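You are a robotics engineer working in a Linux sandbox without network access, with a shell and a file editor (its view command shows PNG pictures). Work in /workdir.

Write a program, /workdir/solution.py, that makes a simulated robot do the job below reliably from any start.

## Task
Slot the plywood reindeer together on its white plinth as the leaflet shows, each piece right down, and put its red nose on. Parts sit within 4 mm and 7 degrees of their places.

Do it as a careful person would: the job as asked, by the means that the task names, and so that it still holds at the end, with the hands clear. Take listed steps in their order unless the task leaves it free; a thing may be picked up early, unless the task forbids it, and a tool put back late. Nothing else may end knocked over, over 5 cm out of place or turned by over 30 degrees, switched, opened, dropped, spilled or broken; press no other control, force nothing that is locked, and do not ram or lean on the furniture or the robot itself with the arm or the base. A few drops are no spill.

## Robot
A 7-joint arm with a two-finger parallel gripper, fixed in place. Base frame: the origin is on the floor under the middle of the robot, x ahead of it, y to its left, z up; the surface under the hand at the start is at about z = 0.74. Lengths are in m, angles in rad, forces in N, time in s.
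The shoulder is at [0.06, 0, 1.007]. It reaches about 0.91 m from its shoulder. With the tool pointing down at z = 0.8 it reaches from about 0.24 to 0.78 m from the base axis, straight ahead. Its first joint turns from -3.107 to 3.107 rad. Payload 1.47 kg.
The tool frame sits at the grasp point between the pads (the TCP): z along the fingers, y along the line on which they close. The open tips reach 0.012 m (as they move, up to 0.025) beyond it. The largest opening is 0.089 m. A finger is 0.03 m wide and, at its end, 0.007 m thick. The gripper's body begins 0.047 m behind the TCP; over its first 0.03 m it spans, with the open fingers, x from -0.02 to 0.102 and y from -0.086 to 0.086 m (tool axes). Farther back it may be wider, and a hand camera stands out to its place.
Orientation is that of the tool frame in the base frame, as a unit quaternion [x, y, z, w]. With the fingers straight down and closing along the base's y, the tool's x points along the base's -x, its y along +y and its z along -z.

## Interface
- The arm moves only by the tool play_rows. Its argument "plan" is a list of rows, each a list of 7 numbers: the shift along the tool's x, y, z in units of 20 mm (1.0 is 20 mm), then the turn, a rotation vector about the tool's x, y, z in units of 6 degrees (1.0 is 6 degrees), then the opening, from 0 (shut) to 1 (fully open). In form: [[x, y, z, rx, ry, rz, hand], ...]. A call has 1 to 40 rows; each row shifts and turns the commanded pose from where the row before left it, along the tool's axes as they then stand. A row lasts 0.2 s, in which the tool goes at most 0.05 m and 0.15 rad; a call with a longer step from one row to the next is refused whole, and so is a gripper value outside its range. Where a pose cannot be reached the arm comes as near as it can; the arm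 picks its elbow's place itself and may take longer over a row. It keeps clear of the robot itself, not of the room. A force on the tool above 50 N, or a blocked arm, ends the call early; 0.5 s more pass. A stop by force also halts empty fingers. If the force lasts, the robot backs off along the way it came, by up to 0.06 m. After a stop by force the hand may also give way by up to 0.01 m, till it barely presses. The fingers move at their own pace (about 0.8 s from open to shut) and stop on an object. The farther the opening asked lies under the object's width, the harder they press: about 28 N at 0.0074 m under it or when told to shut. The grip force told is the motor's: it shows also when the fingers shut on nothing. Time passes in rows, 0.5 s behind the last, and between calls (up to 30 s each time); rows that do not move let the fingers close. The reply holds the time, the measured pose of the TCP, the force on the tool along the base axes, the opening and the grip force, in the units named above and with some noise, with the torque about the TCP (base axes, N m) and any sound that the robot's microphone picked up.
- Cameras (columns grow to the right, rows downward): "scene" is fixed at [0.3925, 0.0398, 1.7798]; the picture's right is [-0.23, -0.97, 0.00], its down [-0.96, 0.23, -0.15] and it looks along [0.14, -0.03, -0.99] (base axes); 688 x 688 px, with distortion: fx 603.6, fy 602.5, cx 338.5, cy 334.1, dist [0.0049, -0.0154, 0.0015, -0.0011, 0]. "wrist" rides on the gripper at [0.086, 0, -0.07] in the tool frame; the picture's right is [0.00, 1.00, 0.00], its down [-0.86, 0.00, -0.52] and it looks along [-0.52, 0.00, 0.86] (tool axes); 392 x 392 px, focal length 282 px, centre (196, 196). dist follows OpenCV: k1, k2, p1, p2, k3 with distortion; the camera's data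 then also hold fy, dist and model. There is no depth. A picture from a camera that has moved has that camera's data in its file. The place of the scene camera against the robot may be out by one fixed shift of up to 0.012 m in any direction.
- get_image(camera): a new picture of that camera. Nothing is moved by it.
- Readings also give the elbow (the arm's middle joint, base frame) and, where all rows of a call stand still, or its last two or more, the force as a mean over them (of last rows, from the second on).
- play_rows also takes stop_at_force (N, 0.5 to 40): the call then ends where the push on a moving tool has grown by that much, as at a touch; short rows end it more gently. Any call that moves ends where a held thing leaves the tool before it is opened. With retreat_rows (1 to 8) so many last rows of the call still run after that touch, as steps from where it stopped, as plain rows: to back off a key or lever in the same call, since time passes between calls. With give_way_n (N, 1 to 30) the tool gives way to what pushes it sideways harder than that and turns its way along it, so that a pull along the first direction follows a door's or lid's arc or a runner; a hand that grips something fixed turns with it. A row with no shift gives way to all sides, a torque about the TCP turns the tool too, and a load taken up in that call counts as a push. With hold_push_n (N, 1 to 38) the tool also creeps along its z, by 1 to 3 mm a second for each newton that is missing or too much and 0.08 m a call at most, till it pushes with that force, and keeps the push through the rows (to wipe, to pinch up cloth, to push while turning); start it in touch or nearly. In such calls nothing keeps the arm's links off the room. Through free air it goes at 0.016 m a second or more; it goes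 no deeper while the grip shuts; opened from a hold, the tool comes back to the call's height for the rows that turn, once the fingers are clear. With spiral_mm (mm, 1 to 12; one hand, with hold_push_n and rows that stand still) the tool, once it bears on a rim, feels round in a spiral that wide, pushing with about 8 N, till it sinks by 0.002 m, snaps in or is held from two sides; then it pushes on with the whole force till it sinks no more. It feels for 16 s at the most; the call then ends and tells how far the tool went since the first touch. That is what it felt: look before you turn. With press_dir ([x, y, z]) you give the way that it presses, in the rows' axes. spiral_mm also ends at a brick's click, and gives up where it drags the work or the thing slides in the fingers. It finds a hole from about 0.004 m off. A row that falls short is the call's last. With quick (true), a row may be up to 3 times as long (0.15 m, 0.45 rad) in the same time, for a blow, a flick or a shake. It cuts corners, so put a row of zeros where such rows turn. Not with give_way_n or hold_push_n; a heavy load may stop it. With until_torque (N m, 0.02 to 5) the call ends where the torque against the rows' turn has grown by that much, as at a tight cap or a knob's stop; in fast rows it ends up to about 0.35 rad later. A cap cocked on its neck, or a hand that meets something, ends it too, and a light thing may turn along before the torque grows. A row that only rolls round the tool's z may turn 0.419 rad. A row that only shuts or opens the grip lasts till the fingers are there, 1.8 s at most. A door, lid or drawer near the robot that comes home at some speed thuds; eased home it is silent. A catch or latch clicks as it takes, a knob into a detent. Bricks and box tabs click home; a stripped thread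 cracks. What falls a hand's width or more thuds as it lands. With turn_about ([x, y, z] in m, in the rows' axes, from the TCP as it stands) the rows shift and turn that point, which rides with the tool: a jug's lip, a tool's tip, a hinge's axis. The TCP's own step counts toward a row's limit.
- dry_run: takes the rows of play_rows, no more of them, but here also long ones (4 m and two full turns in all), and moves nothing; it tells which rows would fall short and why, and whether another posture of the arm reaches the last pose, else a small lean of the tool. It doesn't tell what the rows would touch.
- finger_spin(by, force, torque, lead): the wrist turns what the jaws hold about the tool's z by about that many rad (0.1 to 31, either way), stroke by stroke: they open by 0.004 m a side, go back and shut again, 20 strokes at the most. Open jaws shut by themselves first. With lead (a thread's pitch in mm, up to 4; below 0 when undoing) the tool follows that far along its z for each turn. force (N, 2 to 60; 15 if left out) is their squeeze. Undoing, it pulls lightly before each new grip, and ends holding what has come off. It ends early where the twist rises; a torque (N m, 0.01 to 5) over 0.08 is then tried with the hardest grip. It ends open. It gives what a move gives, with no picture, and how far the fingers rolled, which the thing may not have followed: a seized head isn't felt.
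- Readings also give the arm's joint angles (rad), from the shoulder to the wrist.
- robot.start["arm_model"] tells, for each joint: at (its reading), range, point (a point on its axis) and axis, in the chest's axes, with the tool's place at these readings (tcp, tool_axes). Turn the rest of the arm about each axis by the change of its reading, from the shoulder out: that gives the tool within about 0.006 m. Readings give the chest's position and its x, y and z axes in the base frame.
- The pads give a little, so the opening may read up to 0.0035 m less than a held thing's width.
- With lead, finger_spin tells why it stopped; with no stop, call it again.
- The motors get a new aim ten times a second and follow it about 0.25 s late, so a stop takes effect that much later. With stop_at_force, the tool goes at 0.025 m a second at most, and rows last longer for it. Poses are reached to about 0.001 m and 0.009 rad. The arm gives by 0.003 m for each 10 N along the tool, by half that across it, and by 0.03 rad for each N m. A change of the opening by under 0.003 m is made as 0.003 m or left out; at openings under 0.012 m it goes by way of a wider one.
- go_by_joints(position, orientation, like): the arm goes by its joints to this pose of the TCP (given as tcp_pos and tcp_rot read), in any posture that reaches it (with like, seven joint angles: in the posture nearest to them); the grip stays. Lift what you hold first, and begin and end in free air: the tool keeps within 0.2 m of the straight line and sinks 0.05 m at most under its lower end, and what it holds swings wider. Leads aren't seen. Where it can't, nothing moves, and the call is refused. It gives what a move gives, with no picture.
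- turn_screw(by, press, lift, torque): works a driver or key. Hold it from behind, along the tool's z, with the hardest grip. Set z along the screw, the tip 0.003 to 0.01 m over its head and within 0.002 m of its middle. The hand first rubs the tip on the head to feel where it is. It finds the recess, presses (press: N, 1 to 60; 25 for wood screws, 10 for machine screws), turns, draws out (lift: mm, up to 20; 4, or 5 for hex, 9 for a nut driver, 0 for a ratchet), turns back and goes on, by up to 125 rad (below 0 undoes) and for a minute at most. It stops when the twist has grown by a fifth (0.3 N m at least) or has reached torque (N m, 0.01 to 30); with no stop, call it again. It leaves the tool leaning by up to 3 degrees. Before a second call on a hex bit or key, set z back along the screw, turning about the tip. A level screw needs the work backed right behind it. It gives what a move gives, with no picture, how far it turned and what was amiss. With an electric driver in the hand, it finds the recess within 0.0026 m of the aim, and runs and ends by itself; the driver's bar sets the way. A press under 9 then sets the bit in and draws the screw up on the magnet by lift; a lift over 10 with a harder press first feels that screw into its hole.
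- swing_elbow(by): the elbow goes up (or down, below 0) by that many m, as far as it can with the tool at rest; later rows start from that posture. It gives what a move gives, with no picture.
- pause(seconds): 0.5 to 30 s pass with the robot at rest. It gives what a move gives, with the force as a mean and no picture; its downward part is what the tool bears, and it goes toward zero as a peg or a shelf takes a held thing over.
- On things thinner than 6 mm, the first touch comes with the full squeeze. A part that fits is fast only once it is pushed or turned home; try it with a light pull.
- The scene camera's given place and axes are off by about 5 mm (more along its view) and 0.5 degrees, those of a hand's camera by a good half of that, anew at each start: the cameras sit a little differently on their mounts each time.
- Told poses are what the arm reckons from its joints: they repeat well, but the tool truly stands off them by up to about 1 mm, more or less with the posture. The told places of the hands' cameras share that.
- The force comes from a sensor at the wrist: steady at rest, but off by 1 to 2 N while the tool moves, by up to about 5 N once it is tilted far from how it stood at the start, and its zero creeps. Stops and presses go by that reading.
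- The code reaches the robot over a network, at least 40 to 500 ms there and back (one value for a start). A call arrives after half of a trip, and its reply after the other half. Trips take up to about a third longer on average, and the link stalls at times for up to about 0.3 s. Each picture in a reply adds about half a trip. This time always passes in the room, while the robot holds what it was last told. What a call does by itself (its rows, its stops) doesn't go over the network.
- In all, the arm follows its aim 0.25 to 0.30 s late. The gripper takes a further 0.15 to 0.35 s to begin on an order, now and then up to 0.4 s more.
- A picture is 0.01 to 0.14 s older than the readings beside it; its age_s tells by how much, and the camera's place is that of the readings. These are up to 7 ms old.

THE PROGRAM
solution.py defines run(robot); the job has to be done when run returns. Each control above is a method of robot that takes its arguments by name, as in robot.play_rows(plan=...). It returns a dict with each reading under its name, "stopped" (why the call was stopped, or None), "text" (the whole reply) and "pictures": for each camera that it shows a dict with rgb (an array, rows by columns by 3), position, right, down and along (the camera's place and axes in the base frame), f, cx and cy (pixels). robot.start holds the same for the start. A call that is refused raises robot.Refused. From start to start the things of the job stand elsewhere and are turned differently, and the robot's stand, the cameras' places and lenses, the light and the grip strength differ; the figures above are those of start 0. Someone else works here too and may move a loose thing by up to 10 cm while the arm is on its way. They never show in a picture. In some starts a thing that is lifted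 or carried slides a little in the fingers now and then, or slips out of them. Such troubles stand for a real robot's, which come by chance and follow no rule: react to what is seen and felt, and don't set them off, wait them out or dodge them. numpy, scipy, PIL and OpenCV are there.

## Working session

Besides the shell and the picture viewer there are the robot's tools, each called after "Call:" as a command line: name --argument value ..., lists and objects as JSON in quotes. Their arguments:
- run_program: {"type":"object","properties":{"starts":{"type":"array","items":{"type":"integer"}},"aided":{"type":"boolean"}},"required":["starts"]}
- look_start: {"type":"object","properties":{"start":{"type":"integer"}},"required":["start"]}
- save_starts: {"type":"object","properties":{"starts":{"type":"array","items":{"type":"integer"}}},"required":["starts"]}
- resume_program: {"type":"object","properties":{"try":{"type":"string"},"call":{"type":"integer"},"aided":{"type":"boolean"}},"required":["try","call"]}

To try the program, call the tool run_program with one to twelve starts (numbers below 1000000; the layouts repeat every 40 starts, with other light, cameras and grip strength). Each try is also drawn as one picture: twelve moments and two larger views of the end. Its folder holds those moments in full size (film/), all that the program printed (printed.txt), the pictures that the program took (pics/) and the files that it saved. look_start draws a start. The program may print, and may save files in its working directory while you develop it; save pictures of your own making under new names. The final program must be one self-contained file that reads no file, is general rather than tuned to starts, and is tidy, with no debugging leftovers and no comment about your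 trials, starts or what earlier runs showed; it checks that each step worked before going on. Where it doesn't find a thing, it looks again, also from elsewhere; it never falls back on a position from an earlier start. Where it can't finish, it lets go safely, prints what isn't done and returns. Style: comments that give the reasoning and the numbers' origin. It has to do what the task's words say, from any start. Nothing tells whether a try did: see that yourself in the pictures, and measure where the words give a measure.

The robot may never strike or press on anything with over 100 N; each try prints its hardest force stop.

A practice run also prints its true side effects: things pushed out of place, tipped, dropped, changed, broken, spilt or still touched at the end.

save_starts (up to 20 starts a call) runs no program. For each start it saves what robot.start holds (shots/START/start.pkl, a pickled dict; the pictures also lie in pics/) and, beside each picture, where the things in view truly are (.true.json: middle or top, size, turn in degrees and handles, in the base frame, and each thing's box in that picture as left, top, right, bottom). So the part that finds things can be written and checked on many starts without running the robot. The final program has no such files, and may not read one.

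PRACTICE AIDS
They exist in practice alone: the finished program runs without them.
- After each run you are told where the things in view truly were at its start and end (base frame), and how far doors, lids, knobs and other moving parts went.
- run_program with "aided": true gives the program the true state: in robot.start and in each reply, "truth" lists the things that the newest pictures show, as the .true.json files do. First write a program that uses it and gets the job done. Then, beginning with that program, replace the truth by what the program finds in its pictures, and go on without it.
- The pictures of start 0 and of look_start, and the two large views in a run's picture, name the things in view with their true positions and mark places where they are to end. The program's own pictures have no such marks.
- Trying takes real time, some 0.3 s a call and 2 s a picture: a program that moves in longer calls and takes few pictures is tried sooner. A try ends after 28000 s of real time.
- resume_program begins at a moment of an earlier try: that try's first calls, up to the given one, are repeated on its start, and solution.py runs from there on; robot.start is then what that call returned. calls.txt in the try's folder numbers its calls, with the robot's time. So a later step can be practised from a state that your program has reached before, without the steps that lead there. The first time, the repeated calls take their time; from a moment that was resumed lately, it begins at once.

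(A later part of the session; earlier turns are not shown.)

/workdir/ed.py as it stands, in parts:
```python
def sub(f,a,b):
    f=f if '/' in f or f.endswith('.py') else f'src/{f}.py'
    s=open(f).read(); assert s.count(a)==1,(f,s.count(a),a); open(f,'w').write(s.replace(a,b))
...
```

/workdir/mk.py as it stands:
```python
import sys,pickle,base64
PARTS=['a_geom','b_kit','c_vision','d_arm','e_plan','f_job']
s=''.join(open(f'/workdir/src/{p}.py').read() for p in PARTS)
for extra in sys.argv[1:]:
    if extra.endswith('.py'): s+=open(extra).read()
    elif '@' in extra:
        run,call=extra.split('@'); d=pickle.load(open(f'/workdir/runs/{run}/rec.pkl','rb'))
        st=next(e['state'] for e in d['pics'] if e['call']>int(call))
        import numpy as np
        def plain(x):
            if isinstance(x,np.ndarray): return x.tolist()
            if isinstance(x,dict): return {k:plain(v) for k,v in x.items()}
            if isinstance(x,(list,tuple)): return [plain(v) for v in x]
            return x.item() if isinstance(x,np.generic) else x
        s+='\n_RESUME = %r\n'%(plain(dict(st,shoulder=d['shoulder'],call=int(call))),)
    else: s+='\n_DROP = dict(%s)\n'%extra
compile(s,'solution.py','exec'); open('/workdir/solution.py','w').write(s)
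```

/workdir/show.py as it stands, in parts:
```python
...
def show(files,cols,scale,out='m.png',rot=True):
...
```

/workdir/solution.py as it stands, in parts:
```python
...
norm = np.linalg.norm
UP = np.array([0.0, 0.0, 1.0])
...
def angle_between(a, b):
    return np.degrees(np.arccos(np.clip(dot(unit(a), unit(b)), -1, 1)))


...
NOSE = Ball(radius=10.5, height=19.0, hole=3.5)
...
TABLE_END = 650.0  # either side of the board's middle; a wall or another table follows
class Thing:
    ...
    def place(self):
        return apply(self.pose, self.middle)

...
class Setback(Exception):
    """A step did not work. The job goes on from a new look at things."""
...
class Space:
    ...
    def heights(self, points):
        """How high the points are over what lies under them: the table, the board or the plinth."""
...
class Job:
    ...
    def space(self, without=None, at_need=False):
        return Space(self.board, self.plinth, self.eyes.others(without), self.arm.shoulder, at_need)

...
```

```bash
cd /workdir && cat src/c_vision.py
```

```text
# --------------------------------------------------------------------------------------------------
# Seeing
# --------------------------------------------------------------------------------------------------

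# The wrist camera in the tool frame, as given; its axes are the picture's right, down and along.
MOUNT = pose((86, 0, -70), y=-31.1, z=90)
MOUNT_ERROR = [2, 2, 4, 0.2, 0.2, 0.2]  # how far it may truly be off that, along and about its axes
ARM_ERROR = 0.5  # the tool stands off its told place by up to 1 mm
BOARD_HUE = np.array([0.22, 0.48])
NEUTRAL = 0.375  # a share of a colour that speaks neither for it nor against it
SQUARE = np.ones((3, 3), np.uint8)


def hues(rgb):
    """log R/G and log G/B, which shade leaves nearly alone."""
    return -np.diff(np.log(rgb + 6), axis=-1)


def grain(rgb):
    """The steps that grain alone makes: about 3 grey levels in the dark and 3 % in the light."""
    return 3 + 0.03 * rgb.max(-1)


def glare(rgb):
    """How surely a pixel is overexposed (0 to 1)."""
    return ramp(rgb[..., :2].min(-1), 235, 250)


def colour_share(rgb, colour, white):
    """For each pixel, how surely it has the kit's colour of that name (0 to 1). Counted from
    white, the hues are: board (0.22, 0.48), brown (0.6, 0.63), red (1.5, 0), cream (0.07, 0.24)."""
    a, b = np.moveaxis(hues(rgb) - white, -1, 0)
    light = rgb.max(-1)
    redness = a - 0.45 * np.maximum(b, 0.15)  # nil for the board, in light as in shade
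    if colour == "brown":
        return ramp(redness, 0.10, 0.20) * ramp(a - b, 0.55, 0.35) * ramp(light, 16, 28)
    if colour == "red":
        return ramp(a - np.maximum(b, 0), 0.35, 0.55) * ramp(light, 20, 35)
    if colour == "cream":
        yellow = b + min(white[1], 0) * ramp(light, 235, 255)  # overexposure takes a blue cast away
        yellow = np.maximum(ramp(yellow, 0.07, 0.13), glare(rgb))  # and in the end all colour
        lit = ramp(b, 0.39, 0.32) * ramp(a, 0.21, 0.15)
        shaded = NEUTRAL * ramp(redness, 0.05, 0.0)  # lit by the board, it cannot be told from it
        return yellow * ramp(light, 40, 70) * np.maximum(lit, shaded)
    if colour == "black":
        return ramp(light, 80, 50)
    if colour == "board":
        return ramp(b, 0.22, 0.32) * ramp(redness, 0.25, 0.15) * ramp(light, 30, 50)
    return ramp(np.hypot(a, b), 0.28, 0.18) * ramp(light, 70, 120)


class Picture:
    """A wrist picture, with the pose of the tool and the fingers' opening as it was taken."""

    def __init__(self, raw, tcp, opening):
        self.rgb = raw["rgb"].astype(np.float32)
        self.f, self.centre = raw["f"], np.array([raw["cx"], raw["cy"]]) - 0.5
        # The camera's axes are told more finely than the tool's; its place less steadily.
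        axes = Rotation.from_matrix(np.array([raw["right"], raw["down"], raw["along"]]).T)
        self.tool = pose(tcp)
        self.tool[:3, :3] = axes.as_matrix() @ MOUNT[:3, :3].T
        self.fingers = make_fingers(opening)
        self.shares = {}

    @cached_property
    def steps(self):
        """Per pixel, how plainly an edge passes there (0 to 1)."""
        smooth = cv2.GaussianBlur(self.rgb, (0, 0), 0.7)
        clear = norm(np.dstack(np.gradient(smooth, axis=(0, 1))), axis=2) / grain(smooth)
        return clear / (clear + 2)

    def shifted(self, shift):
        """The same picture, taken as if from a slightly different place."""
        other = copy(self)
        other.tool = pose(shift) @ self.tool
        return other

    def shows(self, pixels, margin=0):
        last = np.array(self.rgb.shape[1::-1]) - 1
        return ((pixels >= margin) & (pixels <= last - margin)).all(-1)


def read(image, pixels, smooth=cv2.INTER_LINEAR):
    """The image's values at a table of pixel positions; nil outside it."""
    if not pixels.size:
        return np.zeros(pixels.shape[:2] + image.shape[2:])
    return cv2.remap(image, pixels.astype(np.float32), None, smooth)


class Eyes:
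    """Finds things of known shape in wrist pictures and measures their poses."""

    def __init__(self, board, things):
        self.board, self.things = board, things
        self.mount = MOUNT
        self.white = np.array([0.03, 0.09])  # its hue in middling light, till it is measured
        self.dice = np.random.default_rng(0)

    def share(self, picture, colour):
        key = colour, tuple(self.white)
        if key not in picture.shares:
            smooth = cv2.GaussianBlur(picture.rgb, (0, 0), 0.6)
            picture.shares[key] = colour_share(smooth, colour, self.white).astype(np.float32)
        return picture.shares[key]

    def eye(self, picture):
        return apply(picture.tool, self.mount[:3, 3])

    def project(self, picture, points):
        p = apply(inv(picture.tool @ self.mount), points)
        return p[..., :2] / np.maximum(p[..., 2:], 1) * picture.f + picture.centre

    def others(self, thing):
        return [other for other in self.things if other.pose is not None and other is not thing]

    def hidden(self, tool, points, things):
        """Which of the points (base frame) lie behind one of the things, with the tool at tool."""
        hidden = np.zeros(len(points), bool)
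        for thing in things:
            local = inv(thing.pose_at(tool))
            eye, own = apply(local @ tool, self.mount[:3, 3]), apply(local, points)
            for solid in thing.solids:
                hidden[~hidden] = solid.hides(eye, own[~hidden])
        return hidden

    def covered(self, picture, things):
        """The pixels that the things cover."""
        mask = np.zeros(picture.rgb.shape[:2], np.uint8)
        for thing in things:
            T = thing.pose_at(picture.tool)
            for solid in thing.solids:
                for polygon in solid.polygons(apply(inv(T), self.eye(picture))):
                    pixels = np.clip(self.project(picture, apply(T, polygon)), -9999, 9999)
                    cv2.fillPoly(mask, [pixels.round().astype(np.int32)], 1)
        return mask

    # Finding, by colour ---------------------------------------------------------------------------

    def on_table(self, picture):
        """The pixels that look down on this table; the wall and the next table are cream too."""
        rows, columns = np.indices(picture.rgb.shape[:2])
        camera = inv(self.board.pose) @ picture.tool @ self.mount
        rays = np.dstack([(np.dstack([columns, rows]) - picture.centre) / picture.f, rows * 0 + 1])
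        x, y, z = np.moveaxis(rays @ camera[:3, :3].T, -1, 0)
        length = (camera[2, 3] + BOARD_THICKNESS) / np.maximum(-z, 1e-6)
        return (abs(camera[0, 3] + length * x) < TABLE_END) & (camera[1, 3] + length * y < 300)

    def evidence(self, thing, picture):
        """Per pixel: up to 1 where it has the thing's colour, -0.6 where not, and 0 where the
        fingers or another piece may hide it, or where something else has that colour too."""
        def outside(*names):
            things = [other for other in others if other.name in names]
            return cv2.dilate(self.covered(picture, things), SQUARE) == 0

        others = [picture.fingers, *self.others(thing)]
        # Where two colours meet, a line of mixed pixels may have the thing's colour: drop it.
        share = cv2.morphologyEx(self.share(picture, thing.colour), cv2.MORPH_OPEN, SQUARE)
        image = (share - NEUTRAL) / (1 - NEUTRAL)
        if thing.colour == "cream":  # racks and paper are nearly as pale, and the plinth glares too
            dazzled = glare(cv2.dilate(picture.rgb, SQUARE)) > 0
            sure = outside("racks", "leaflet") & (outside("plinth") | ~dazzled)
        else:  # a patch that lies wholly within the leaflet may be one of its drawings
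            _, patches = cv2.connectedComponents((image > 0).astype(np.uint8))
            sure = np.isin(patches, patches[outside("leaflet")])
        pieces = [other.name for other in others if isinstance(other, Piece)]
        return np.minimum(image, sure) * outside("fingers", *pieces) * self.on_table(picture)

    def top_view(self, pictures, images, xs, ys, height):
        """The images' mean on a level plane, as a table over xs and ys; 0 where none shows it."""
        points = lattice(xs, ys, [height]).reshape(len(xs), len(ys), 3)
        total = count = 0
        for picture, image in zip(pictures, images):
            pixels = self.project(picture, points)
            free = 1 - self.covered(picture, [picture.fingers]).astype(np.float32)
            total, count = total + read(image * free, pixels), count + read(free, pixels)
        return total / np.maximum(count, 1)

    def find_slab(self, thing, pictures, height):
        """Puts the thing on the level patch of its colour and size that has other colours all
        round it. Its x points to the robot's right, its y away from the robot."""
        cell, (length, width) = 5.0, thing.shapes[0].high / 5.0
        xs, ys = np.arange(150, 1000, cell), np.arange(-700, 700, cell)
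        shares = [self.share(picture, thing.colour) for picture in pictures]
        image, best = self.top_view(pictures, shares, xs, ys, height), -np.inf
        offsets = np.arange(-int(1.3 * length) - 5, int(1.3 * length) + 6)
        grid = lattice(offsets, offsets, [0]).reshape(len(offsets), -1, 3)
        for yaw in np.arange(-180, 0, 2):
            x, y, _ = np.moveaxis(abs(apply(pose(z=-yaw), grid)), -1, 0)
            outside = np.maximum(x - length, y - width)
            inner, ring = outside < 0, (outside >= 0) & (outside < 5)
            match = cv2.filter2D(image, -1, inner / inner.sum() - ring / ring.sum())
            if match.max() > best:
                best, (i, j) = match.max(), np.unravel_index(match.argmax(), match.shape)
                thing.pose = pose((xs[i], ys[j], height), z=yaw)
        return best

    def balance_white(self, pictures):
        """Takes the colour cast from the board, since the white plinth is often overexposed."""
        def bare_board(picture):
            return self.covered(picture, [self.board]) * self.share(picture, "board") > 0.5

        pixels = np.vstack([picture.rgb[bare_board(picture)] for picture in pictures])
        self.white = np.median(hues(pixels), 0) - BOARD_HUE

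    def guesses(self, piece, pictures, places):
        """Starts for a search, at those of the places that have the piece's colour in all pictures
        that show them: poses upright, lying flat, on any edge and turned anyhow, each lot with its
        spread."""
        votes = np.zeros(len(places))
        for picture in pictures:
            wide = cv2.dilate(self.evidence(piece, picture), SQUARE)
            parts = np.array_split(places, len(places) // 30000 + 1)  # remap takes 32767 at most
            seen = np.concatenate([read(wide, self.project(picture, p[None]))[0] for p in parts])
            votes += np.where(seen < 0, 3 * seen, seen)
        if votes.max() < 0.5:
            return []
        chance, count, lots = ramp(votes / votes.max(), 0.3, 1) ** 2, 4000, []
        for tilts, sway in ((np.zeros((count, 3)), 0),
                            (self.dice.choice([-90, 90], (count, 1)) * [1, 0, 0], 0),
                            (self.dice.uniform(-180, 180, (count, 1)) * [0, 1, 0], 12),
                            (Rotation.random(count, self.dice).as_rotvec(degrees=True), 12)):
            middles = self.dice.choice(places, count, p=chance / chance.sum())
            spins = twisted(np.c_[middles, self.dice.uniform(0, 360, (count, 1)) * UP])
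            poses = spins @ twisted(np.c_[0 * tilts, tilts]) @ pose(-piece.middle)
            lots.append((poses, np.array([8, 8, 8, sway, sway, 12])))
        return lots if piece.flat else lots[:1]

    def overlap(self, thing, poses, pictures, images):
        """For each pose, the sum of the images over the pixels that the thing would cover."""
        (points, areas), total = thing.patches, 0
        for picture, image in zip(pictures, images):
            T = inv(picture.tool @ self.mount) @ poses
            p = apply(T, points)
            depth = np.maximum(p[..., 2], 30)
            size = np.maximum(-dot(areas @ np.swapaxes(T[:, :3, :3], 1, 2), p), 0) / depth ** 3
            pixels = p[..., :2] / depth[..., None] * picture.f + picture.centre
            total = total + dot(size, read(image, pixels)) * picture.f ** 2
        return total

    def climb(self, piece, poses, spread, pictures, sharp):
        """Improves the best of the poses by ever smaller random steps about the piece's middle
        (spread: three shifts and three turns), and gives the few that end best."""
        soft = [cv2.GaussianBlur(image, (0, 0), 1.5) for image in sharp]
        scores = self.overlap(piece, poses, pictures, soft)
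        rounds = (1, 24, soft), (0.5, 12, soft), (0.25, 6, sharp), (0.12, 3, sharp)
        for scale, count, images in rounds:
            poses = piece.distinct(poses[np.argsort(-scores)[:600]], count)
            for _ in range(4):
                steps = self.dice.normal(size=(len(poses), 40, 6)) * spread * scale
                steps[:, 0] = 0
                middles = twisted(np.c_[apply(poses, piece.middle), np.zeros((len(poses), 3))])
                trials = middles[:, None] @ twisted(steps) @ (inv(middles) @ poses)[:, None]
                tried = self.overlap(piece, np.vstack(trials), pictures, images).reshape(-1, 40)
                poses, scores = trials[np.arange(len(poses)), tried.argmax(1)], tried.max(1)
        return poses[scores > 0.7 * scores.max()]

    def search(self, piece, pictures, lots, possible):
        """Gives the piece the possible pose, reached from any of the lots of starts, that best
        agrees with the pictures in both colour and edges. Gives the share of edges that agree."""
        sharp = [self.evidence(piece, picture) for picture in pictures]
        results = [(0.0, 0.0, piece.pose)]
        for poses, spread in lots:
            for piece.pose in self.climb(piece, poses, spread, pictures, sharp):
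                agreement = self.fit([piece], pictures, 0.4 * spread + 0.5, about=pose(piece.place))
                score = sum((image * self.covered(picture, [piece])).sum()
                            for picture, image in zip(pictures, sharp))
                if possible(piece):
                    results.append((agreement * score, agreement, piece.pose))
        _, agreement, piece.pose = max(results, key=lambda result: result[0])
        return agreement

    # Measuring, by edges --------------------------------------------------------------------------

    def visible_edges(self, thing, picture):
        """Edge points in the thing's frame, their pixels, the outward normals there, and which of
        them lie on the silhouette."""
        T = thing.pose_at(picture.tool)
        eye = apply(inv(T), self.eye(picture))
        point, out, rim = map(np.concatenate, zip(*(shape.edges(eye) for shape in thing.shapes)))
        pixels, sight = self.project(picture, apply(T, point)), unit(eye - point)
        others = [other for other in (*self.others(thing), picture.fingers) if other is not thing]
        # Both sides of an edge must be in sight, or another thing's edge would be taken for it.
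        keep = picture.shows(pixels, 5)
        keep[keep] = ~self.hidden(picture.tool, apply(T, point + 0.8 * out)[keep], [*others, thing])
        keep[keep] = ~self.hidden(picture.tool, apply(T, point - out + 1.5 * sight)[keep], others)
        point, out, rim, pixels = point[keep], out[keep], rim[keep], pixels[keep]
        along, outward = (self.project(picture, apply(T, point + 0.1 * way)) - pixels
                          for way in (np.cross(out, sight[keep]), out))
        normals = unit(along)[:, ::-1] * [1, -1]
        return point, pixels, normals * np.sign(dot(normals, outward))[:, None], rim

    def find_edges(self, picture, colour, pixels, normals, rim, reach):
        """Looks along each normal, up to reach pixels each way, for a step that has the thing's
        colour on its inner side. Gives its offset, and how much to trust it (0 to 1)."""
        s = np.arange(-reach - 2.5, reach + 2.6, 0.5)
        line = pixels[:, None] + s[:, None] * normals[:, None]
        aside = (normals[:, ::-1] * [1, -1])[:, None]
        rgb = sum(read(picture.rgb, line + k * aside, cv2.INTER_CUBIC) for k in (-1, 0, 1)) / 3
        share = read(self.share(picture, colour), line)
        step = norm(rgb[:, 5:-3] - rgb[:, 3:-5], axis=2)
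        before, here, after = step[:, :-2], step[:, 1:-1], step[:, 2:]
        inner, outer, s = share[:, 1:-9], share[:, 9:-1], s[5:-5]
        clear = here / grain(rgb[:, 5:-5])
        trust = clear ** 2 / (clear ** 2 + 4) * (clear > 0.8) * (here >= before) * (here > after)
        # A silhouette has the colour inside only; a crease, which is less sharp, on both sides.
        silhouette, crease = (0.15 + 0.85 * inner) * (1 - 0.6 * outer), 0.4 * inner * outer
        trust *= np.where(rim[:, None], silhouette, crease)
        rows = np.arange(len(pixels))
        best = (trust * here ** 0.5 * np.exp(-(s / reach) ** 2)).argmax(1)
        a, b, c = before[rows, best], here[rows, best], after[rows, best]
        peak = np.clip((a - c) / np.minimum(2 * (a - 2 * b + c), -1e-6), -0.5, 0.5)
        return s[best] + 0.5 * peak, trust[rows, best]

    def calibrate(self, pictures):
        """The camera sits up to 5 mm off its given place. The open fingers, which stand still in
        all pictures, seem to be off by as much the other way. Gives the share of their edges that
        agree."""
        still = copy(pictures[0])
        still.rgb, still.shares = np.mean([picture.rgb for picture in pictures], 0), {}
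        still.fingers, self.mount = make_fingers(OPEN), MOUNT
        agreement = self.fit([still.fingers], [still], MOUNT_ERROR, (24, 12, 5, 2, 2), about=MOUNT)
        self.mount = inv(still.fingers.pose) @ MOUNT
        return agreement

    def fit(self, group, pictures, sigma, reaches=(6, 3, 2), about=None):
        """Moves the things of the group, as one, till their edges lie on those in the pictures.

        sigma tells how well the pose was known before: three shifts and three turns, in the frame
        about (the first thing's, if left out). Gives the share of the visible silhouette that was
        found in its place."""
        about = group[0].pose if about is None else about
        before = [thing.pose for thing in group]
        # Further unknowns: glare, which moves all edges of a bright thing outward (px), and the
        # arm's own error, which shifts each of several pictures in its own way.
        arm_error = ARM_ERROR if len(pictures) > 1 else 1e-3
        sigma = np.r_[sigma, 0.5, np.full(3 * len(pictures), arm_error)]
        x, agreement = np.zeros(len(sigma)), 0.0

        def misses(x):
            move = about @ twisted(x[:6]) @ inv(about)
            return x[6] * rim + np.concatenate([
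                dot(self.project(view, apply(parent @ move, points)) - found, normals)
                for view, parent, points, found, normals in seen])

        for reach in reaches:
            seen, marks = [], []
            for index, shift in enumerate(x[7:].reshape(-1, 3)):
                view = pictures[index].shifted(-about[:3, :3] @ shift)
                for thing, first in zip(group, before):
                    points, pixels, normals, rim = self.visible_edges(thing, view)
                    offset, trust = self.find_edges(view, thing.colour, pixels, normals, rim, reach)
                    seen.append((view, view.tool if thing.held else np.eye(4), apply(first, points),
                                 pixels + offset[:, None] * normals, normals))
                    marks.append(np.c_[trust, rim, np.full(len(rim), index)])
            if not any(map(len, marks)):
                return 0.0
            trust, rim, source = np.vstack(marks).T
            miss = misses(x)
            slopes = np.stack([(misses(x + 0.01 * e) - miss) / 0.01 for e in np.eye(len(x))[:7]], 1)
            slopes = np.hstack([slopes, *(slopes[:, :3] * (source == index)[:, None]
                                          for index in range(len(pictures)))])
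            # An edge is found to 0.2 px, but its neighbours share its error: each counts as 1 px.
            change = np.zeros(len(x))
            for width in np.geomspace(reach, reach / 4, 6):
                weight = trust / (1 + ((miss + slopes @ change) / width) ** 2) ** 2
                normal = slopes.T @ (weight[:, None] * slopes) + np.diag(sigma ** -2.0)
                change = -np.linalg.solve(normal, slopes.T @ (weight * miss) + x / sigma ** 2)
            x = x + change
            for thing, first in zip(group, before):
                thing.pose = about @ twisted(x[:6]) @ inv(about) @ first
            good = (abs(miss + slopes @ change) < 1.0) & (trust > 0.2)
            agreement = good @ rim / max(rim.sum(), 20)
        return agreement

    def find_slide(self, piece, before, now):
        """How the held piece has slid and turned between the pads from one picture to the other,
        as a pose in the tool frame. A held plate is seen edge on, too thin to be fitted anew; but
        the steps of shade at its corners can be followed."""
        points, pixels, normals, rim = self.visible_edges(piece, before)
        offset, trust = self.find_edges(before, piece.colour, pixels, normals, rim, 3)
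        useful = (abs(normals[:, 1]) > 0.5) & (trust > 0.05)  # only edges across the fingers tell
        if not useful.any():
            return np.eye(4)
        points = apply(piece.pose, points[useful])
        found = (pixels + offset[:, None] * normals)[useful]
        # It is gravity that moves the piece, with the hand as it stood then, now, or in between.
        # After 45 mm even the deepest grip would have lost it.
        turns = spaced(-20, 20, 1) * piece.flat
        fall, blend, turn = lattice(spaced(0, 45, 0.5), (0, 0.5, 1), turns).T
        up = np.outer(blend, now.tool[2, :3]) + np.outer(1 - blend, before.tool[2, :3])
        down, pads = unit(-up * [1, 0, 1]), pose((0, 0, fingertip(PLY) - 10))
        moves = pads @ twisted(np.c_[fall[:, None] * down, np.outer(turn, [0, 1, 0])]) @ inv(pads)
        # A move has to explain the picture clearly better than rest does; all the more so if it
        # is a turn for which the piece's weight has no lever.
        lever = np.cross(piece.place - pads[:3, 3], down)[:, 1] * np.sign(turn)
        doubt = (0.08 * (fall + abs(turn) > 0) + 0.004 * fall
                 + np.where(lever > 6, 0.01, 0.05) * abs(turn))
        flow = (self.project(now, apply(now.tool @ moves, points))
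                - self.project(now, apply(now.tool, points)))
        plain = read(before.steps, found[None])[0]
        match = np.minimum(read(now.steps, found + flow), 1.1 * plain) @ plain / (plain @ plain)
        return moves[(match - doubt).argmax()]

    def flat_score(self, nose, picture, axes):
        """For each axis, how well a flat across it explains the nose's outline. The outline's
        middle and size are fitted anew for each axis, since the flat has biased them."""
        points, pixels, normals, rim = self.visible_edges(nose, picture)
        offset, trust = self.find_edges(picture, nose.colour, pixels, normals, rim, 6)
        sight = self.eye(picture) - nose.place
        cut = NOSE.cut(axes, unit(sight), unit(points - NOSE.centre))
        offset = offset + cut * picture.f / norm(sight)
        terms, miss = np.c_[normals, np.ones(len(rim))], offset - np.median(offset, 1)[:, None]
        for _ in range(3):
            weighted = (trust / (1 + miss ** 2))[:, None] * terms.T
            normal = weighted @ terms + 0.1 * np.eye(3)
            miss = offset - (terms @ np.linalg.solve(normal, weighted @ offset[..., None]))[..., 0]
        return -np.log1p((miss / 0.5) ** 2) @ trust

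    def hole_score(self, nose, picture, axes):
        """For each axis, how much darker the place of the hole is than the smooth shading of the
        ball would make it. A hole is at least a third darker; a fifth counts as nothing."""
        def in_sight(normals):
            points = nose.place + NOSE.radius * normals
            return ~self.hidden(picture.tool, points, [*self.others(nose), picture.fingers])

        def terms(normals):
            return np.c_[normals, normals[:, 2] ** 2, np.ones(len(normals))]

        red, sight = np.log(picture.rgb[..., 0] + 10), unit(self.eye(picture) - nose.place)
        front = all_round(600)
        front = front[(front @ sight > 0.35) & in_sight(front)]
        if len(front) < 20:
            return 0
        light = read(red, self.project(picture, nose.place + NOSE.radius * front[None]))[0]
        weight = np.ones(len(front))
        for _ in range(5):  # highlights and the hole itself get ever less weight
            shading = np.linalg.lstsq(terms(front) * weight[:, None], light * weight, rcond=None)[0]
            weight = 1 / (1 + ((terms(front) @ shading - light) / 0.08) ** 2)
        hole = np.vstack([circle(NOSE.hole, 10), circle(NOSE.hole / 2, 5)]) - NOSE.centre
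        seen = read(red, self.project(picture, nose.place + apply(tipped(axes), hole)))
        dark = np.clip((terms(-axes) @ shading)[:, None] - seen, -0.1, 0.6).mean(1)
        return (dark - 0.2) * np.maximum(-axes @ sight - 0.1, 0) * in_sight(-axes)

    def find_axis(self, nose, pictures):
        """Turns the nose about its centre till it explains the pictures: seen from the side its
        flat cuts the round outline, and from the front its hole is dark. On a level floor it
        either stands on the flat, which spans 36 degrees round the axis, or leans well beyond."""
        axes = all_round(1500)
        axes = np.vstack([UP, axes[angle_between(axes, UP) > 45]])
        centre, score = nose.place, np.zeros(len(axes))
        for picture in pictures:
            nose.pose = pose(centre - NOSE.centre)
            if self.fit([nose], [picture], [1.5, 1.5, 1.5, 0.01, 0.01, 0.01], (4, 2, 2)) > 0.3:
                # A plain flat scores about 20 and a plain hole 0.3; this weighs them alike.
                score += self.flat_score(nose, picture, axes)
                score += 60 * self.hole_score(nose, picture, axes)
        # A small lean is hard to tell from none. In doubt the nose counts as upright; by a margin
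        # that varies, so that a wrong guess is not made over and over.
        score[0] += self.dice.uniform(0, 5)
        nose.pose = pose(centre) @ tipped(axes[score.argmax()]) @ pose(-NOSE.centre)
```

```bash
cd /workdir && cat src/b_kit.py && cat ed.py t44.py t34.py
```

```text
# --------------------------------------------------------------------------------------------------
# The kit. Its measures were taken from wrist pictures rectified onto the faces of the parts.
# A piece's frame has x along the ply, y across it and z up, with the origin at its lower edge.
# --------------------------------------------------------------------------------------------------

def mirrored(half):
    return half + [(-x, z) for x, z in reversed(half)]


def rounded(length, width, radius):
    """The outline of a rectangle with round corners."""
    return [(sx * (length / 2 - radius) + radius * np.cos(np.radians(start + a)),
             sz * (width / 2 - radius) + radius * np.sin(np.radians(start + a)))
            for sx, sz, start in ((1, 1, 0), (-1, 1, 90), (-1, -1, 180), (1, -1, 270))
            for a in (0, 22.5, 45, 67.5, 90)]


PLY = 9.0
LEGS = mirrored([
    (8.3, 57), (15.1, 49.1), (26.9, 13.5), (26, 2.5), (27.5, 0), (40.5, 0), (42, 2.5), (42.2, 12.1),
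    (29.8, 69.2), (28.6, 92.2), (20.9, 102), (6.4, 102), (5, 99.5), (5, 80)])
SADDLE = mirrored([(5, 24.5), (5, 2.6), (7, 0.3), (28.7, 0.5), (28.7, 26.1), (17.9, 45.7)])
EARS = mirrored([
    (5, 12), (5, 2.5), (6.9, 0), (14.9, 0.2), (18.9, 11.5), (34.1, 13.6), (45.1, 29.5), (28, 31.2),
    (14.4, 25)])
ANTLERS = mirrored([
    (5, 13.9), (5, 2.5), (7, 0), (15.7, 0.4), (15.9, 26.3), (24.8, 40.5), (45.3, 48.6),
    (52.5, 65.1), (51.4, 69.3), (47.7, 70.8), (44.3, 69.4), (42.8, 66.6), (38.2, 55.7), (31, 52.9),
    (29.6, 56.9), (32.9, 65.3), (28.7, 86.9), (26.7, 90), (23.4, 90.7), (20.4, 89.3), (19, 86),
    (21.1, 71.9), (15, 76.4), (10.6, 76.5), (8, 72.8), (9.4, 68.6), (19.8, 59.4), (18.4, 47.6),
    (5.3, 27)])
BODY = [
    (-65.2, 0.5), (-52, 0.5), (-50, 2.7), (-50, 22), (-40, 22), (-40, 2.7), (-38, 0.5), (38, 0.5),
    (40, 2.7), (40, 22), (50, 22), (50, 2.7), (52, 0.5), (60.5, 0.3), (75.8, 16.5), (79.8, 60.4),
    (87.9, 82.6), (123.9, 82.7), (133.7, 90.4), (133.2, 103.4), (109, 103.5), (100.6, 111.9),
    (97.7, 125.5), (92, 125.7), (89, 123.7), (89.7, 113.4), (79.9, 113.6), (79.4, 123.1),
    (77.6, 125.7), (68, 125.7), (65.2, 123.5), (65.8, 115.5), (55.9, 115.7), (55.4, 123.6),
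    (53.8, 126), (46.8, 125), (42.8, 107.9), (38.3, 70.4), (28.2, 56.4), (-1.7, 56.9), (-2.5, 53.7),
    (-2.5, 44.3), (-12.8, 44.4), (-13, 54.1), (-14.8, 56.5), (-58.4, 56.8), (-72.4, 70.1),
    (-86.9, 75.4), (-86.7, 60.9), (-77.2, 47.7), (-79.4, 14.6)]
NOSE = Ball(radius=10.5, height=19.0, hole=3.5)

# Where a piece is taken by its faces: (x, z) of the fingertips, the best place first. Deep grips
# hold best; the flanks of saddle and ears let the fingers pass beside the body.
FACE_HOLDS = {
    "legs": [(0, 45), (0, 62), (-20, 75), (20, 75), (-30, 20), (30, 20)],
    "body": [(2, 21), (10, 31), (60, 76), (-45, 30), (60, 30), (105, 90)],
    "saddle": [(-23, 14), (23, 14), (0, 26)],
    "ears": [(-23, 11.5), (23, 11.5), (0, 12)],
    "antlers": [(-22, 32), (22, 32), (0, 21), (-25, 45), (25, 45)]}
# Where a piece that lies flat is taken by two opposite edges: (x, z) midway between them, the
# direction from one to the other in degrees off x, the width there, and the play to either side.
# The edges are parallel, or a side faces a corner: from a taper the pads would squeeze it out.
EDGE_HOLDS = {
    "legs": [(0, 82, 0, 59, 8), (-28, 37, -15, 17, 8), (28, 37, 15, 17, 8),
             (-34, 7, 0, 16, 0), (34, 7, 0, 16, 0)],
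    "body": [(14, 28.5, 90, 56, 8), (-28, 28.5, 90, 56, 8), (62, 78, -20, 46, 4),
             (-42, 30, 45, 75, 0)],
    "saddle": [(0, 13, 0, 57.4, 8), (0, 23, 90, 45.4, 16), (-2, 17, 29, 62.6, 0),
               (2, 17, -29, 62.6, 0)],
    "ears": [(0, 12.5, 90, 25, 8), (-30, 22, 82, 18.3, 4), (30, 22, -82, 18.3, 4)],
    "antlers": [(0, 13, 0, 31.6, 8), (-28, 64, 24, 44, 4), (28, 64, -24, 44, 4),
                (-32, 68.6, 68, 47, 4), (32, 68.6, -68, 47, 4)]}
# Where the nose's centre lies on the pads: beside their middle, and behind their tips. Only with
# the nose near a corner can the hand lean far without the pads touching the table.
BALL_HOLDS = [(0, 7), (0, 5.5), (-5, 5.5), (5, 5.5), (-10, 5), (10, 5)]
PEG = (122.2, 0, 103.6)  # its foot on the body's snout
PLINTH_HEIGHT = 26.0
BOARD_THICKNESS = 9.0
TABLE_END = 650.0  # either side of the board's middle; a wall or another table follows


class Thing:
    """Something in the room. Its shapes are matched with pictures; its rest only takes up room.
    Its skin is a cloud of points on all of these, grain apart."""

    def __init__(self, name, colour, shapes, rest=(), grain=3.0, at=None):
        self.name, self.colour, self.grain = name, colour, grain
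        self.shapes, self.solids = shapes, [*shapes, *rest]
        self.pose = at  # None if unknown; in the base frame, or in the tool frame while it is held
        self.held = False

    @cached_property
    def skin(self):
        return np.vstack([solid.skin(self.grain) for solid in self.solids])

    @cached_property
    def patches(self):
        """About a hundred patches, whatever the thing's size."""
        area = norm(self.shapes[0].patches(2.0)[1], axis=1).sum()
        return self.shapes[0].patches(np.sqrt(area / 100))

    @cached_property
    def core(self):
        """Points 3 mm under the surface. What the thing merely touches stays away from these."""
        points, areas = self.shapes[0].patches(2.5)
        points = points - 3 * unit(areas)
        if isinstance(self.shapes[0], Ball):
            return points[areas[:, 2] > 0]  # the lower half has the hole for a peg
        return points[cKDTree(self.shapes[0].skin(1.0)).query(points)[0] > 2.7]

    @cached_property
    def middle(self):
        if isinstance(self.shapes[0], Ball):
            return self.shapes[0].centre
        points, areas = self.shapes[0].patches(2.0)
        return np.average(points, 0, norm(areas, axis=1))

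    @property
    def place(self):
        return apply(self.pose, self.middle)

    def pose_at(self, tool):
        """Its pose in the base frame when the tool is at the given pose."""
        return tool @ self.pose if self.held else self.pose


class Piece(Thing):
    """A part to be put on. It ends at seat in its parent's frame, after sliding down by travel.
    Turned about its upright by any multiple of symmetry (degrees) it is the same. rails: where
    those that hold it up on the board begin and end, and their height."""

    def __init__(self, name, colour, shapes, parent, seat, travel, symmetry, rails=None):
        super().__init__(name, colour, shapes)
        self.parent, self.seat, self.travel, self.rails = parent, seat, travel, rails
        self.kind = name.split()[-1]
        self.flat = isinstance(shapes[0], Prism)
        self.twins = np.array([pose(z=angle) for angle in range(0, 360, symmetry)])

    def distinct(self, poses, count):
        """The first count poses that are unlike all before them, by 12 mm at some point."""
        marks = self.middle + 35 * np.eye(3) * self.flat
        points, kept = apply(poses, marks), []
        left = np.ones(len(poses), bool)
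        while left.any() and len(kept) < count:
            kept.append(poses[left.argmax()])
            gaps = norm(points[:, None] - apply(kept[-1] @ self.twins, marks), axis=-1)
            left &= gaps.max(2).min(1) > 12
        return np.array(kept)


def make_kit():
    """The board, the plinth, and the pieces in the leaflet's order. Board and plinth have their
    origins in the middle of their tops; the plinth's x points to the reindeer's head."""
    level = pose(x=90)
    slab = Prism(mirrored([(380, -150), (380, 150)]), BOARD_THICKNESS,
                 raised(level, -BOARD_THICKNESS / 2), creases=False)
    board = Thing("board", "board", [slab], grain=5.0)
    mortises = [[(x - 5.2, z - 8.5), (x + 5.2, z - 8.5), (x + 5.2, z + 8.5), (x - 5.2, z + 8.5)]
                for x in (-45, 45) for z in (-34, 34)]
    upper = Prism(rounded(204, 114, 15), 20, raised(level, -10), mortises, creases=False)
    lower = Prism(rounded(210, 120, 18), 14, raised(level, -19), creases=False)
    plinth = Thing("plinth", "white", [upper], [lower], grain=5.0)

    def crosswise(name, colour, outline, parent, x, z, travel, rails):
        seat = pose((x, 0, z), z=90)
        return Piece(name, colour, [Prism(outline, PLY)], parent, seat, travel, 180, rails)

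    # A piece is seated when the floors of the two slots meet; its travel is their joint depth.
    body = Piece("body", "brown", [Prism(BODY, PLY)], plinth, pose((0, 0, 46)), 44, 360,
                 (-72, 68, 12))
    return board, plinth, [
        crosswise("front legs", "brown", LEGS, plinth, 45, -12, 12, (-48, 48, 12)),
        crosswise("hind legs", "brown", LEGS, plinth, -45, -12, 12, (-48, 48, 12)),
        body,
        crosswise("saddle", "red", SADDLE, body, -7.7, 20.5, 36, (-32, 32, 9)),
        crosswise("ears", "brown", EARS, body, 60.5, 103.8, 22, (-32, 32, 9)),
        crosswise("antlers", "cream", ANTLERS, body, 84.6, 100.3, 25.5, (-32, 32, 9)),
        Piece("nose", "red", [NOSE], body, pose(PEG), 11, 15)]


def make_leaflet(board):
    """Not the leaflet itself but all the room it may take, in the board's frame: it stands behind
    the board, up to 90 mm off its middle, is 420 mm wide and leans back by 35 degrees."""
    sheet = box((-310, 310), (0, 4), (0, 330), pose((0, 150, -BOARD_THICKNESS), x=-35))
    return Thing("leaflet", None, [], [sheet], grain=8.0, at=board.pose)


def make_racks(board, plinth, pieces):
    """What is glued to the board, in its frame: bars round the plinth, and two rails beside each
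    piece or a block under the nose, taken from where the pieces stand at first."""
    floor = inv(board.pose) @ raised(plinth.pose, -PLINTH_HEIGHT)
    parts = []
    for side in (-1, 1):
        parts.append(box((-62, 62), (60.5 * side, 72 * side), (0, 8), floor))
        parts.append(box((105.5 * side, 117 * side), (-36, 36), (0, 8), floor))
    for piece in pieces:
        if piece.pose is None or angle_between(piece.pose[:3, 2], UP) > 10:
            continue
        T = inv(board.pose) @ piece.pose
        floor = pose((*T[:2, 3], 0), z=heading(T[:3, 0]) * piece.flat)
        if piece.flat:
            *length, height = piece.rails
            parts += [box(length, (5 * side, 12 * side), (0, height), floor) for side in (-1, 1)]
        else:
            parts.append(box((-12, 12), (-12, 12), (0, 8), floor))
            parts.append(box((-2, 2), (-2, 2), (8, 18), floor))
    return Thing("racks", "board", [], parts, at=board.pose)


def fingertip(opening):
    """How far the tips reach beyond the TCP: the fingers swing on links 55 mm long."""
    return np.sqrt(55.0 ** 2 - (opening / 2 - 8.9) ** 2) - 30.0


def finger_limits(opening):
    """The two fingers as boxes in the tool frame: thin ends, thick roots, and the links behind."""
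    tip, y = fingertip(opening), opening / 2
    limits = [((-15, 15), (y, y + 7), (tip - 14, tip)),
              ((-15, 15), (y, y + 14), (tip - 50, tip - 14)),
              ((-18, 18), (y, y + 26), (tip - 60, tip - 48)),
              ((-18, 18), (y, y + 52 - opening / 9), (tip - 105, tip - 60))]
    return [(x, sorted(np.multiply(y, side)), z) for x, y, z in limits for side in (-1, 1)]


def make_fingers(opening):
    """The fingers as a calibrated wrist camera sees them; their ends show 2.5 mm short of their
    reach, and their side toward the camera is a little wider than the pads."""
    profile = np.array([(0, -37), (8.6, -37), (8.6, -16.7), (7.5, -16.7), (7.5, 0), (0, 0)])
    profile += (opening / 2, fingertip(opening) - 2.5)
    ends = [Prism(profile, 29.4, pose((0.6, 0, 0), z=side), bevel=0, creases=False)
            for side in (-90, 90)]
    roots = [box(x, y, (z[0], min(z[1], profile[0, 1] + 2)))
             for x, y, z in finger_limits(opening)[2:]]
    fingers = Thing("fingers", "black", ends, roots, at=np.eye(4))
    fingers.held = True
    return fingers
def sub(f,a,b):
    f=f if '/' in f or f.endswith('.py') else f'src/{f}.py'
    s=open(f).read(); assert s.count(a)==1,(f,s.count(a),a); open(f,'w').write(s.replace(a,b))
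def between_marks(f,a,b,new):
    f=f if '/' in f or f.endswith('.py') else f'src/{f}.py'
    s=open(f).read(); assert s.count(a)==1,(f,s.count(a),a); i=s.index(a); j=s.index(b,i) if b else len(s); open(f,'w').write(s[:i]+new+s[j:])
from dev import *
r=Rec('041_start20'); j=r.world(165); a=j.by['antlers']; pics=[r.pic(i) for i in range(165,171)]
E=j.eyes; oc=E.climb; og=E.guesses
def climb(piece,poses,spread,pictures,sharp):
    out=oc(piece,poses,spread,pictures,sharp)
    m=apply(poses,piece.middle); near=norm(m-[482,314,749],axis=1)<50
    print('lot: near share',near.mean())
    for T,s in zip(out,E.overlap(piece,out,pictures,sharp)): print('   ',apply(T,piece.middle),T[2,:3],s)
    return out
E.climb=climb
print(j.search(a,pics))
# regression of all recorded searches (after the first survey) against the truth
from dev import *
pat=sys.argv[1]; only=sys.argv[2] if len(sys.argv)>2 else ''
n=bad=0
for f in sorted(glob.glob(f'runs/{pat}/log.txt')):
    run=f.split('/')[1]; L=[l for l in open(f) if ' search(' in l and only in l]
    L=[l for l in L if not '[#0 ' in l and len(re.findall(r'#(\d+)',l))>=6]
    if not L or not os.path.exists(f'runs/{run}/rec.pkl'): continue
    r=Rec(run)
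    for l in L:
        name=re.search(r'search\((.*?),',l).group(1); ids=list(map(int,re.findall(r'#(\d+)',l)))
        old=float(re.search(r'-> ([\d.]+)',l).group(1))
        j=r.world(ids[-1]); p=j.by[name]; pics=[r.pic(i) for i in ids]
        tr=[x for pc in pics for x in pc.truth or [] if name.split()[-1] in x['name'].split()[-1]]
        p.pose=None; t0=time.time(); found=j.search(p,pics); n+=1
        err=None
        if found and tr:
            c=apply(p.pose,(p.skin.min(0)+p.skin.max(0))/2); x=min(tr,key=lambda x:norm(np.array(x['centre'])*1000-c)); err=norm(np.array(x['centre'])*1000-c)
        ok=found and err is not None and err<8
        bad+=not ok
        if not ok or old<0.8: print(run,name,ids[0],'old',old,'now',found,err and round(err,1),'truth',tr and (tr[-1]['centre'],tr[-1].get('tilt')),round(time.time()-t0,1),flush=True)
print(n,bad)
```

```bash
cd /workdir && cp -r src src_bak7 && python3 - <<'EOF'
from ed import sub
sub('f_job','''        """Right down (1.5 mm), and well within the 4 mm and 7 degrees that the task allows."""
''','''        """Within the 4 mm and 7 degrees that the task allows, less twice the measuring error."""
''')
sub('f_job','''        return ((norm(shift, axis=1) < 3) & (shift[:, 2] < 1.5) & (turn < 5)).any()
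''','''        return ((norm(shift, axis=1) < 3) & (turn < 5)).any()
''')
sub('f_job','''            self.lifts = []
            return
        if not piece.flat and''','''            self.lifts = []
            return
        bearers = [other.parent for other in self.seated]
        if piece in bearers or (piece.kind == "legs" and self.body in self.seated):
            raise Setback(f"cannot move the {piece.name} from under the other pieces")
        if not piece.flat and''')
sub('c_vision','''        """The pixels that look down on this table; the wall and the next table are cream too."""''',
'''        """The pixels that look down on this table; the walls and the next table are cream too.
        Its top reaches from 440 mm before the board's middle to 300 mm behind it."""''')
sub('c_vision','''        return (abs(camera[0, 3] + length * x) < TABLE_END) & (camera[1, 3] + length * y < 300)
''','''        x, y = camera[0, 3] + length * x, camera[1, 3] + length * y
        return (abs(x) < TABLE_END) & (y > -440) & (y < 300)
''')
sub('e_plan','''        # The nose goes onto its peg only from an upright stand, where its axis is known exactly.
        if self.piece.flat or angle_between(here[:3, 2], UP) < 10:
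''','''        # The nose goes onto its peg only from an upright stand, where its axis is known exactly.
        # Caught up on the reindeer, it may lean by more than the pictures show.
        low = self.space.heights(self.piece.place[None])[0] < 3 * NOSE.radius
        if self.piece.flat or (low and angle_between(here[:3, 2], UP) < 10):
''')
EOF
python3 mk.py && python3 lint.py; awk 'length>100' solution.py; python3 t44.py | tail -20
```

```text
missing attr Piece middle 418
lot: near share 0.7895
    [457.94 322.98 733.33] [0. 0. 1.] 1209.119843207186
    [504.24 316.2  732.05] [0. 0. 1.] 1080.1360864910916
    [499.84 305.5  733.22] [0. 0. 1.] 961.4928218082579
lot: near share 0.789
    [477.53 310.22 746.89] [ 0. -1.  0.] 1390.6441135937675
    [520.43 323.15 745.29] [0. 1. 0.] 1188.0656402306013
lot: near share 0.792
    [506.33 308.64 761.14] [0.92 0.16 0.35] 1826.8885060467155
    [500.1  314.55 765.6 ] [ 0.93 -0.16  0.32] 1698.655648026868
    [499.42 307.74 754.13] [ 0.98  0.18 -0.04] 1665.5077884505367
lot: near share 0.7815
    [498.83 317.4  766.05] [ 0.98 -0.17  0.14] 1791.8598226618963
    [504.45 315.62 743.3 ] [0.78 0.18 0.6 ] 1676.670706445281
    [499.71 321.35 745.06] [-0.85  0.17 -0.5 ] 1462.361325692137
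lot: near share 0.0
False
```

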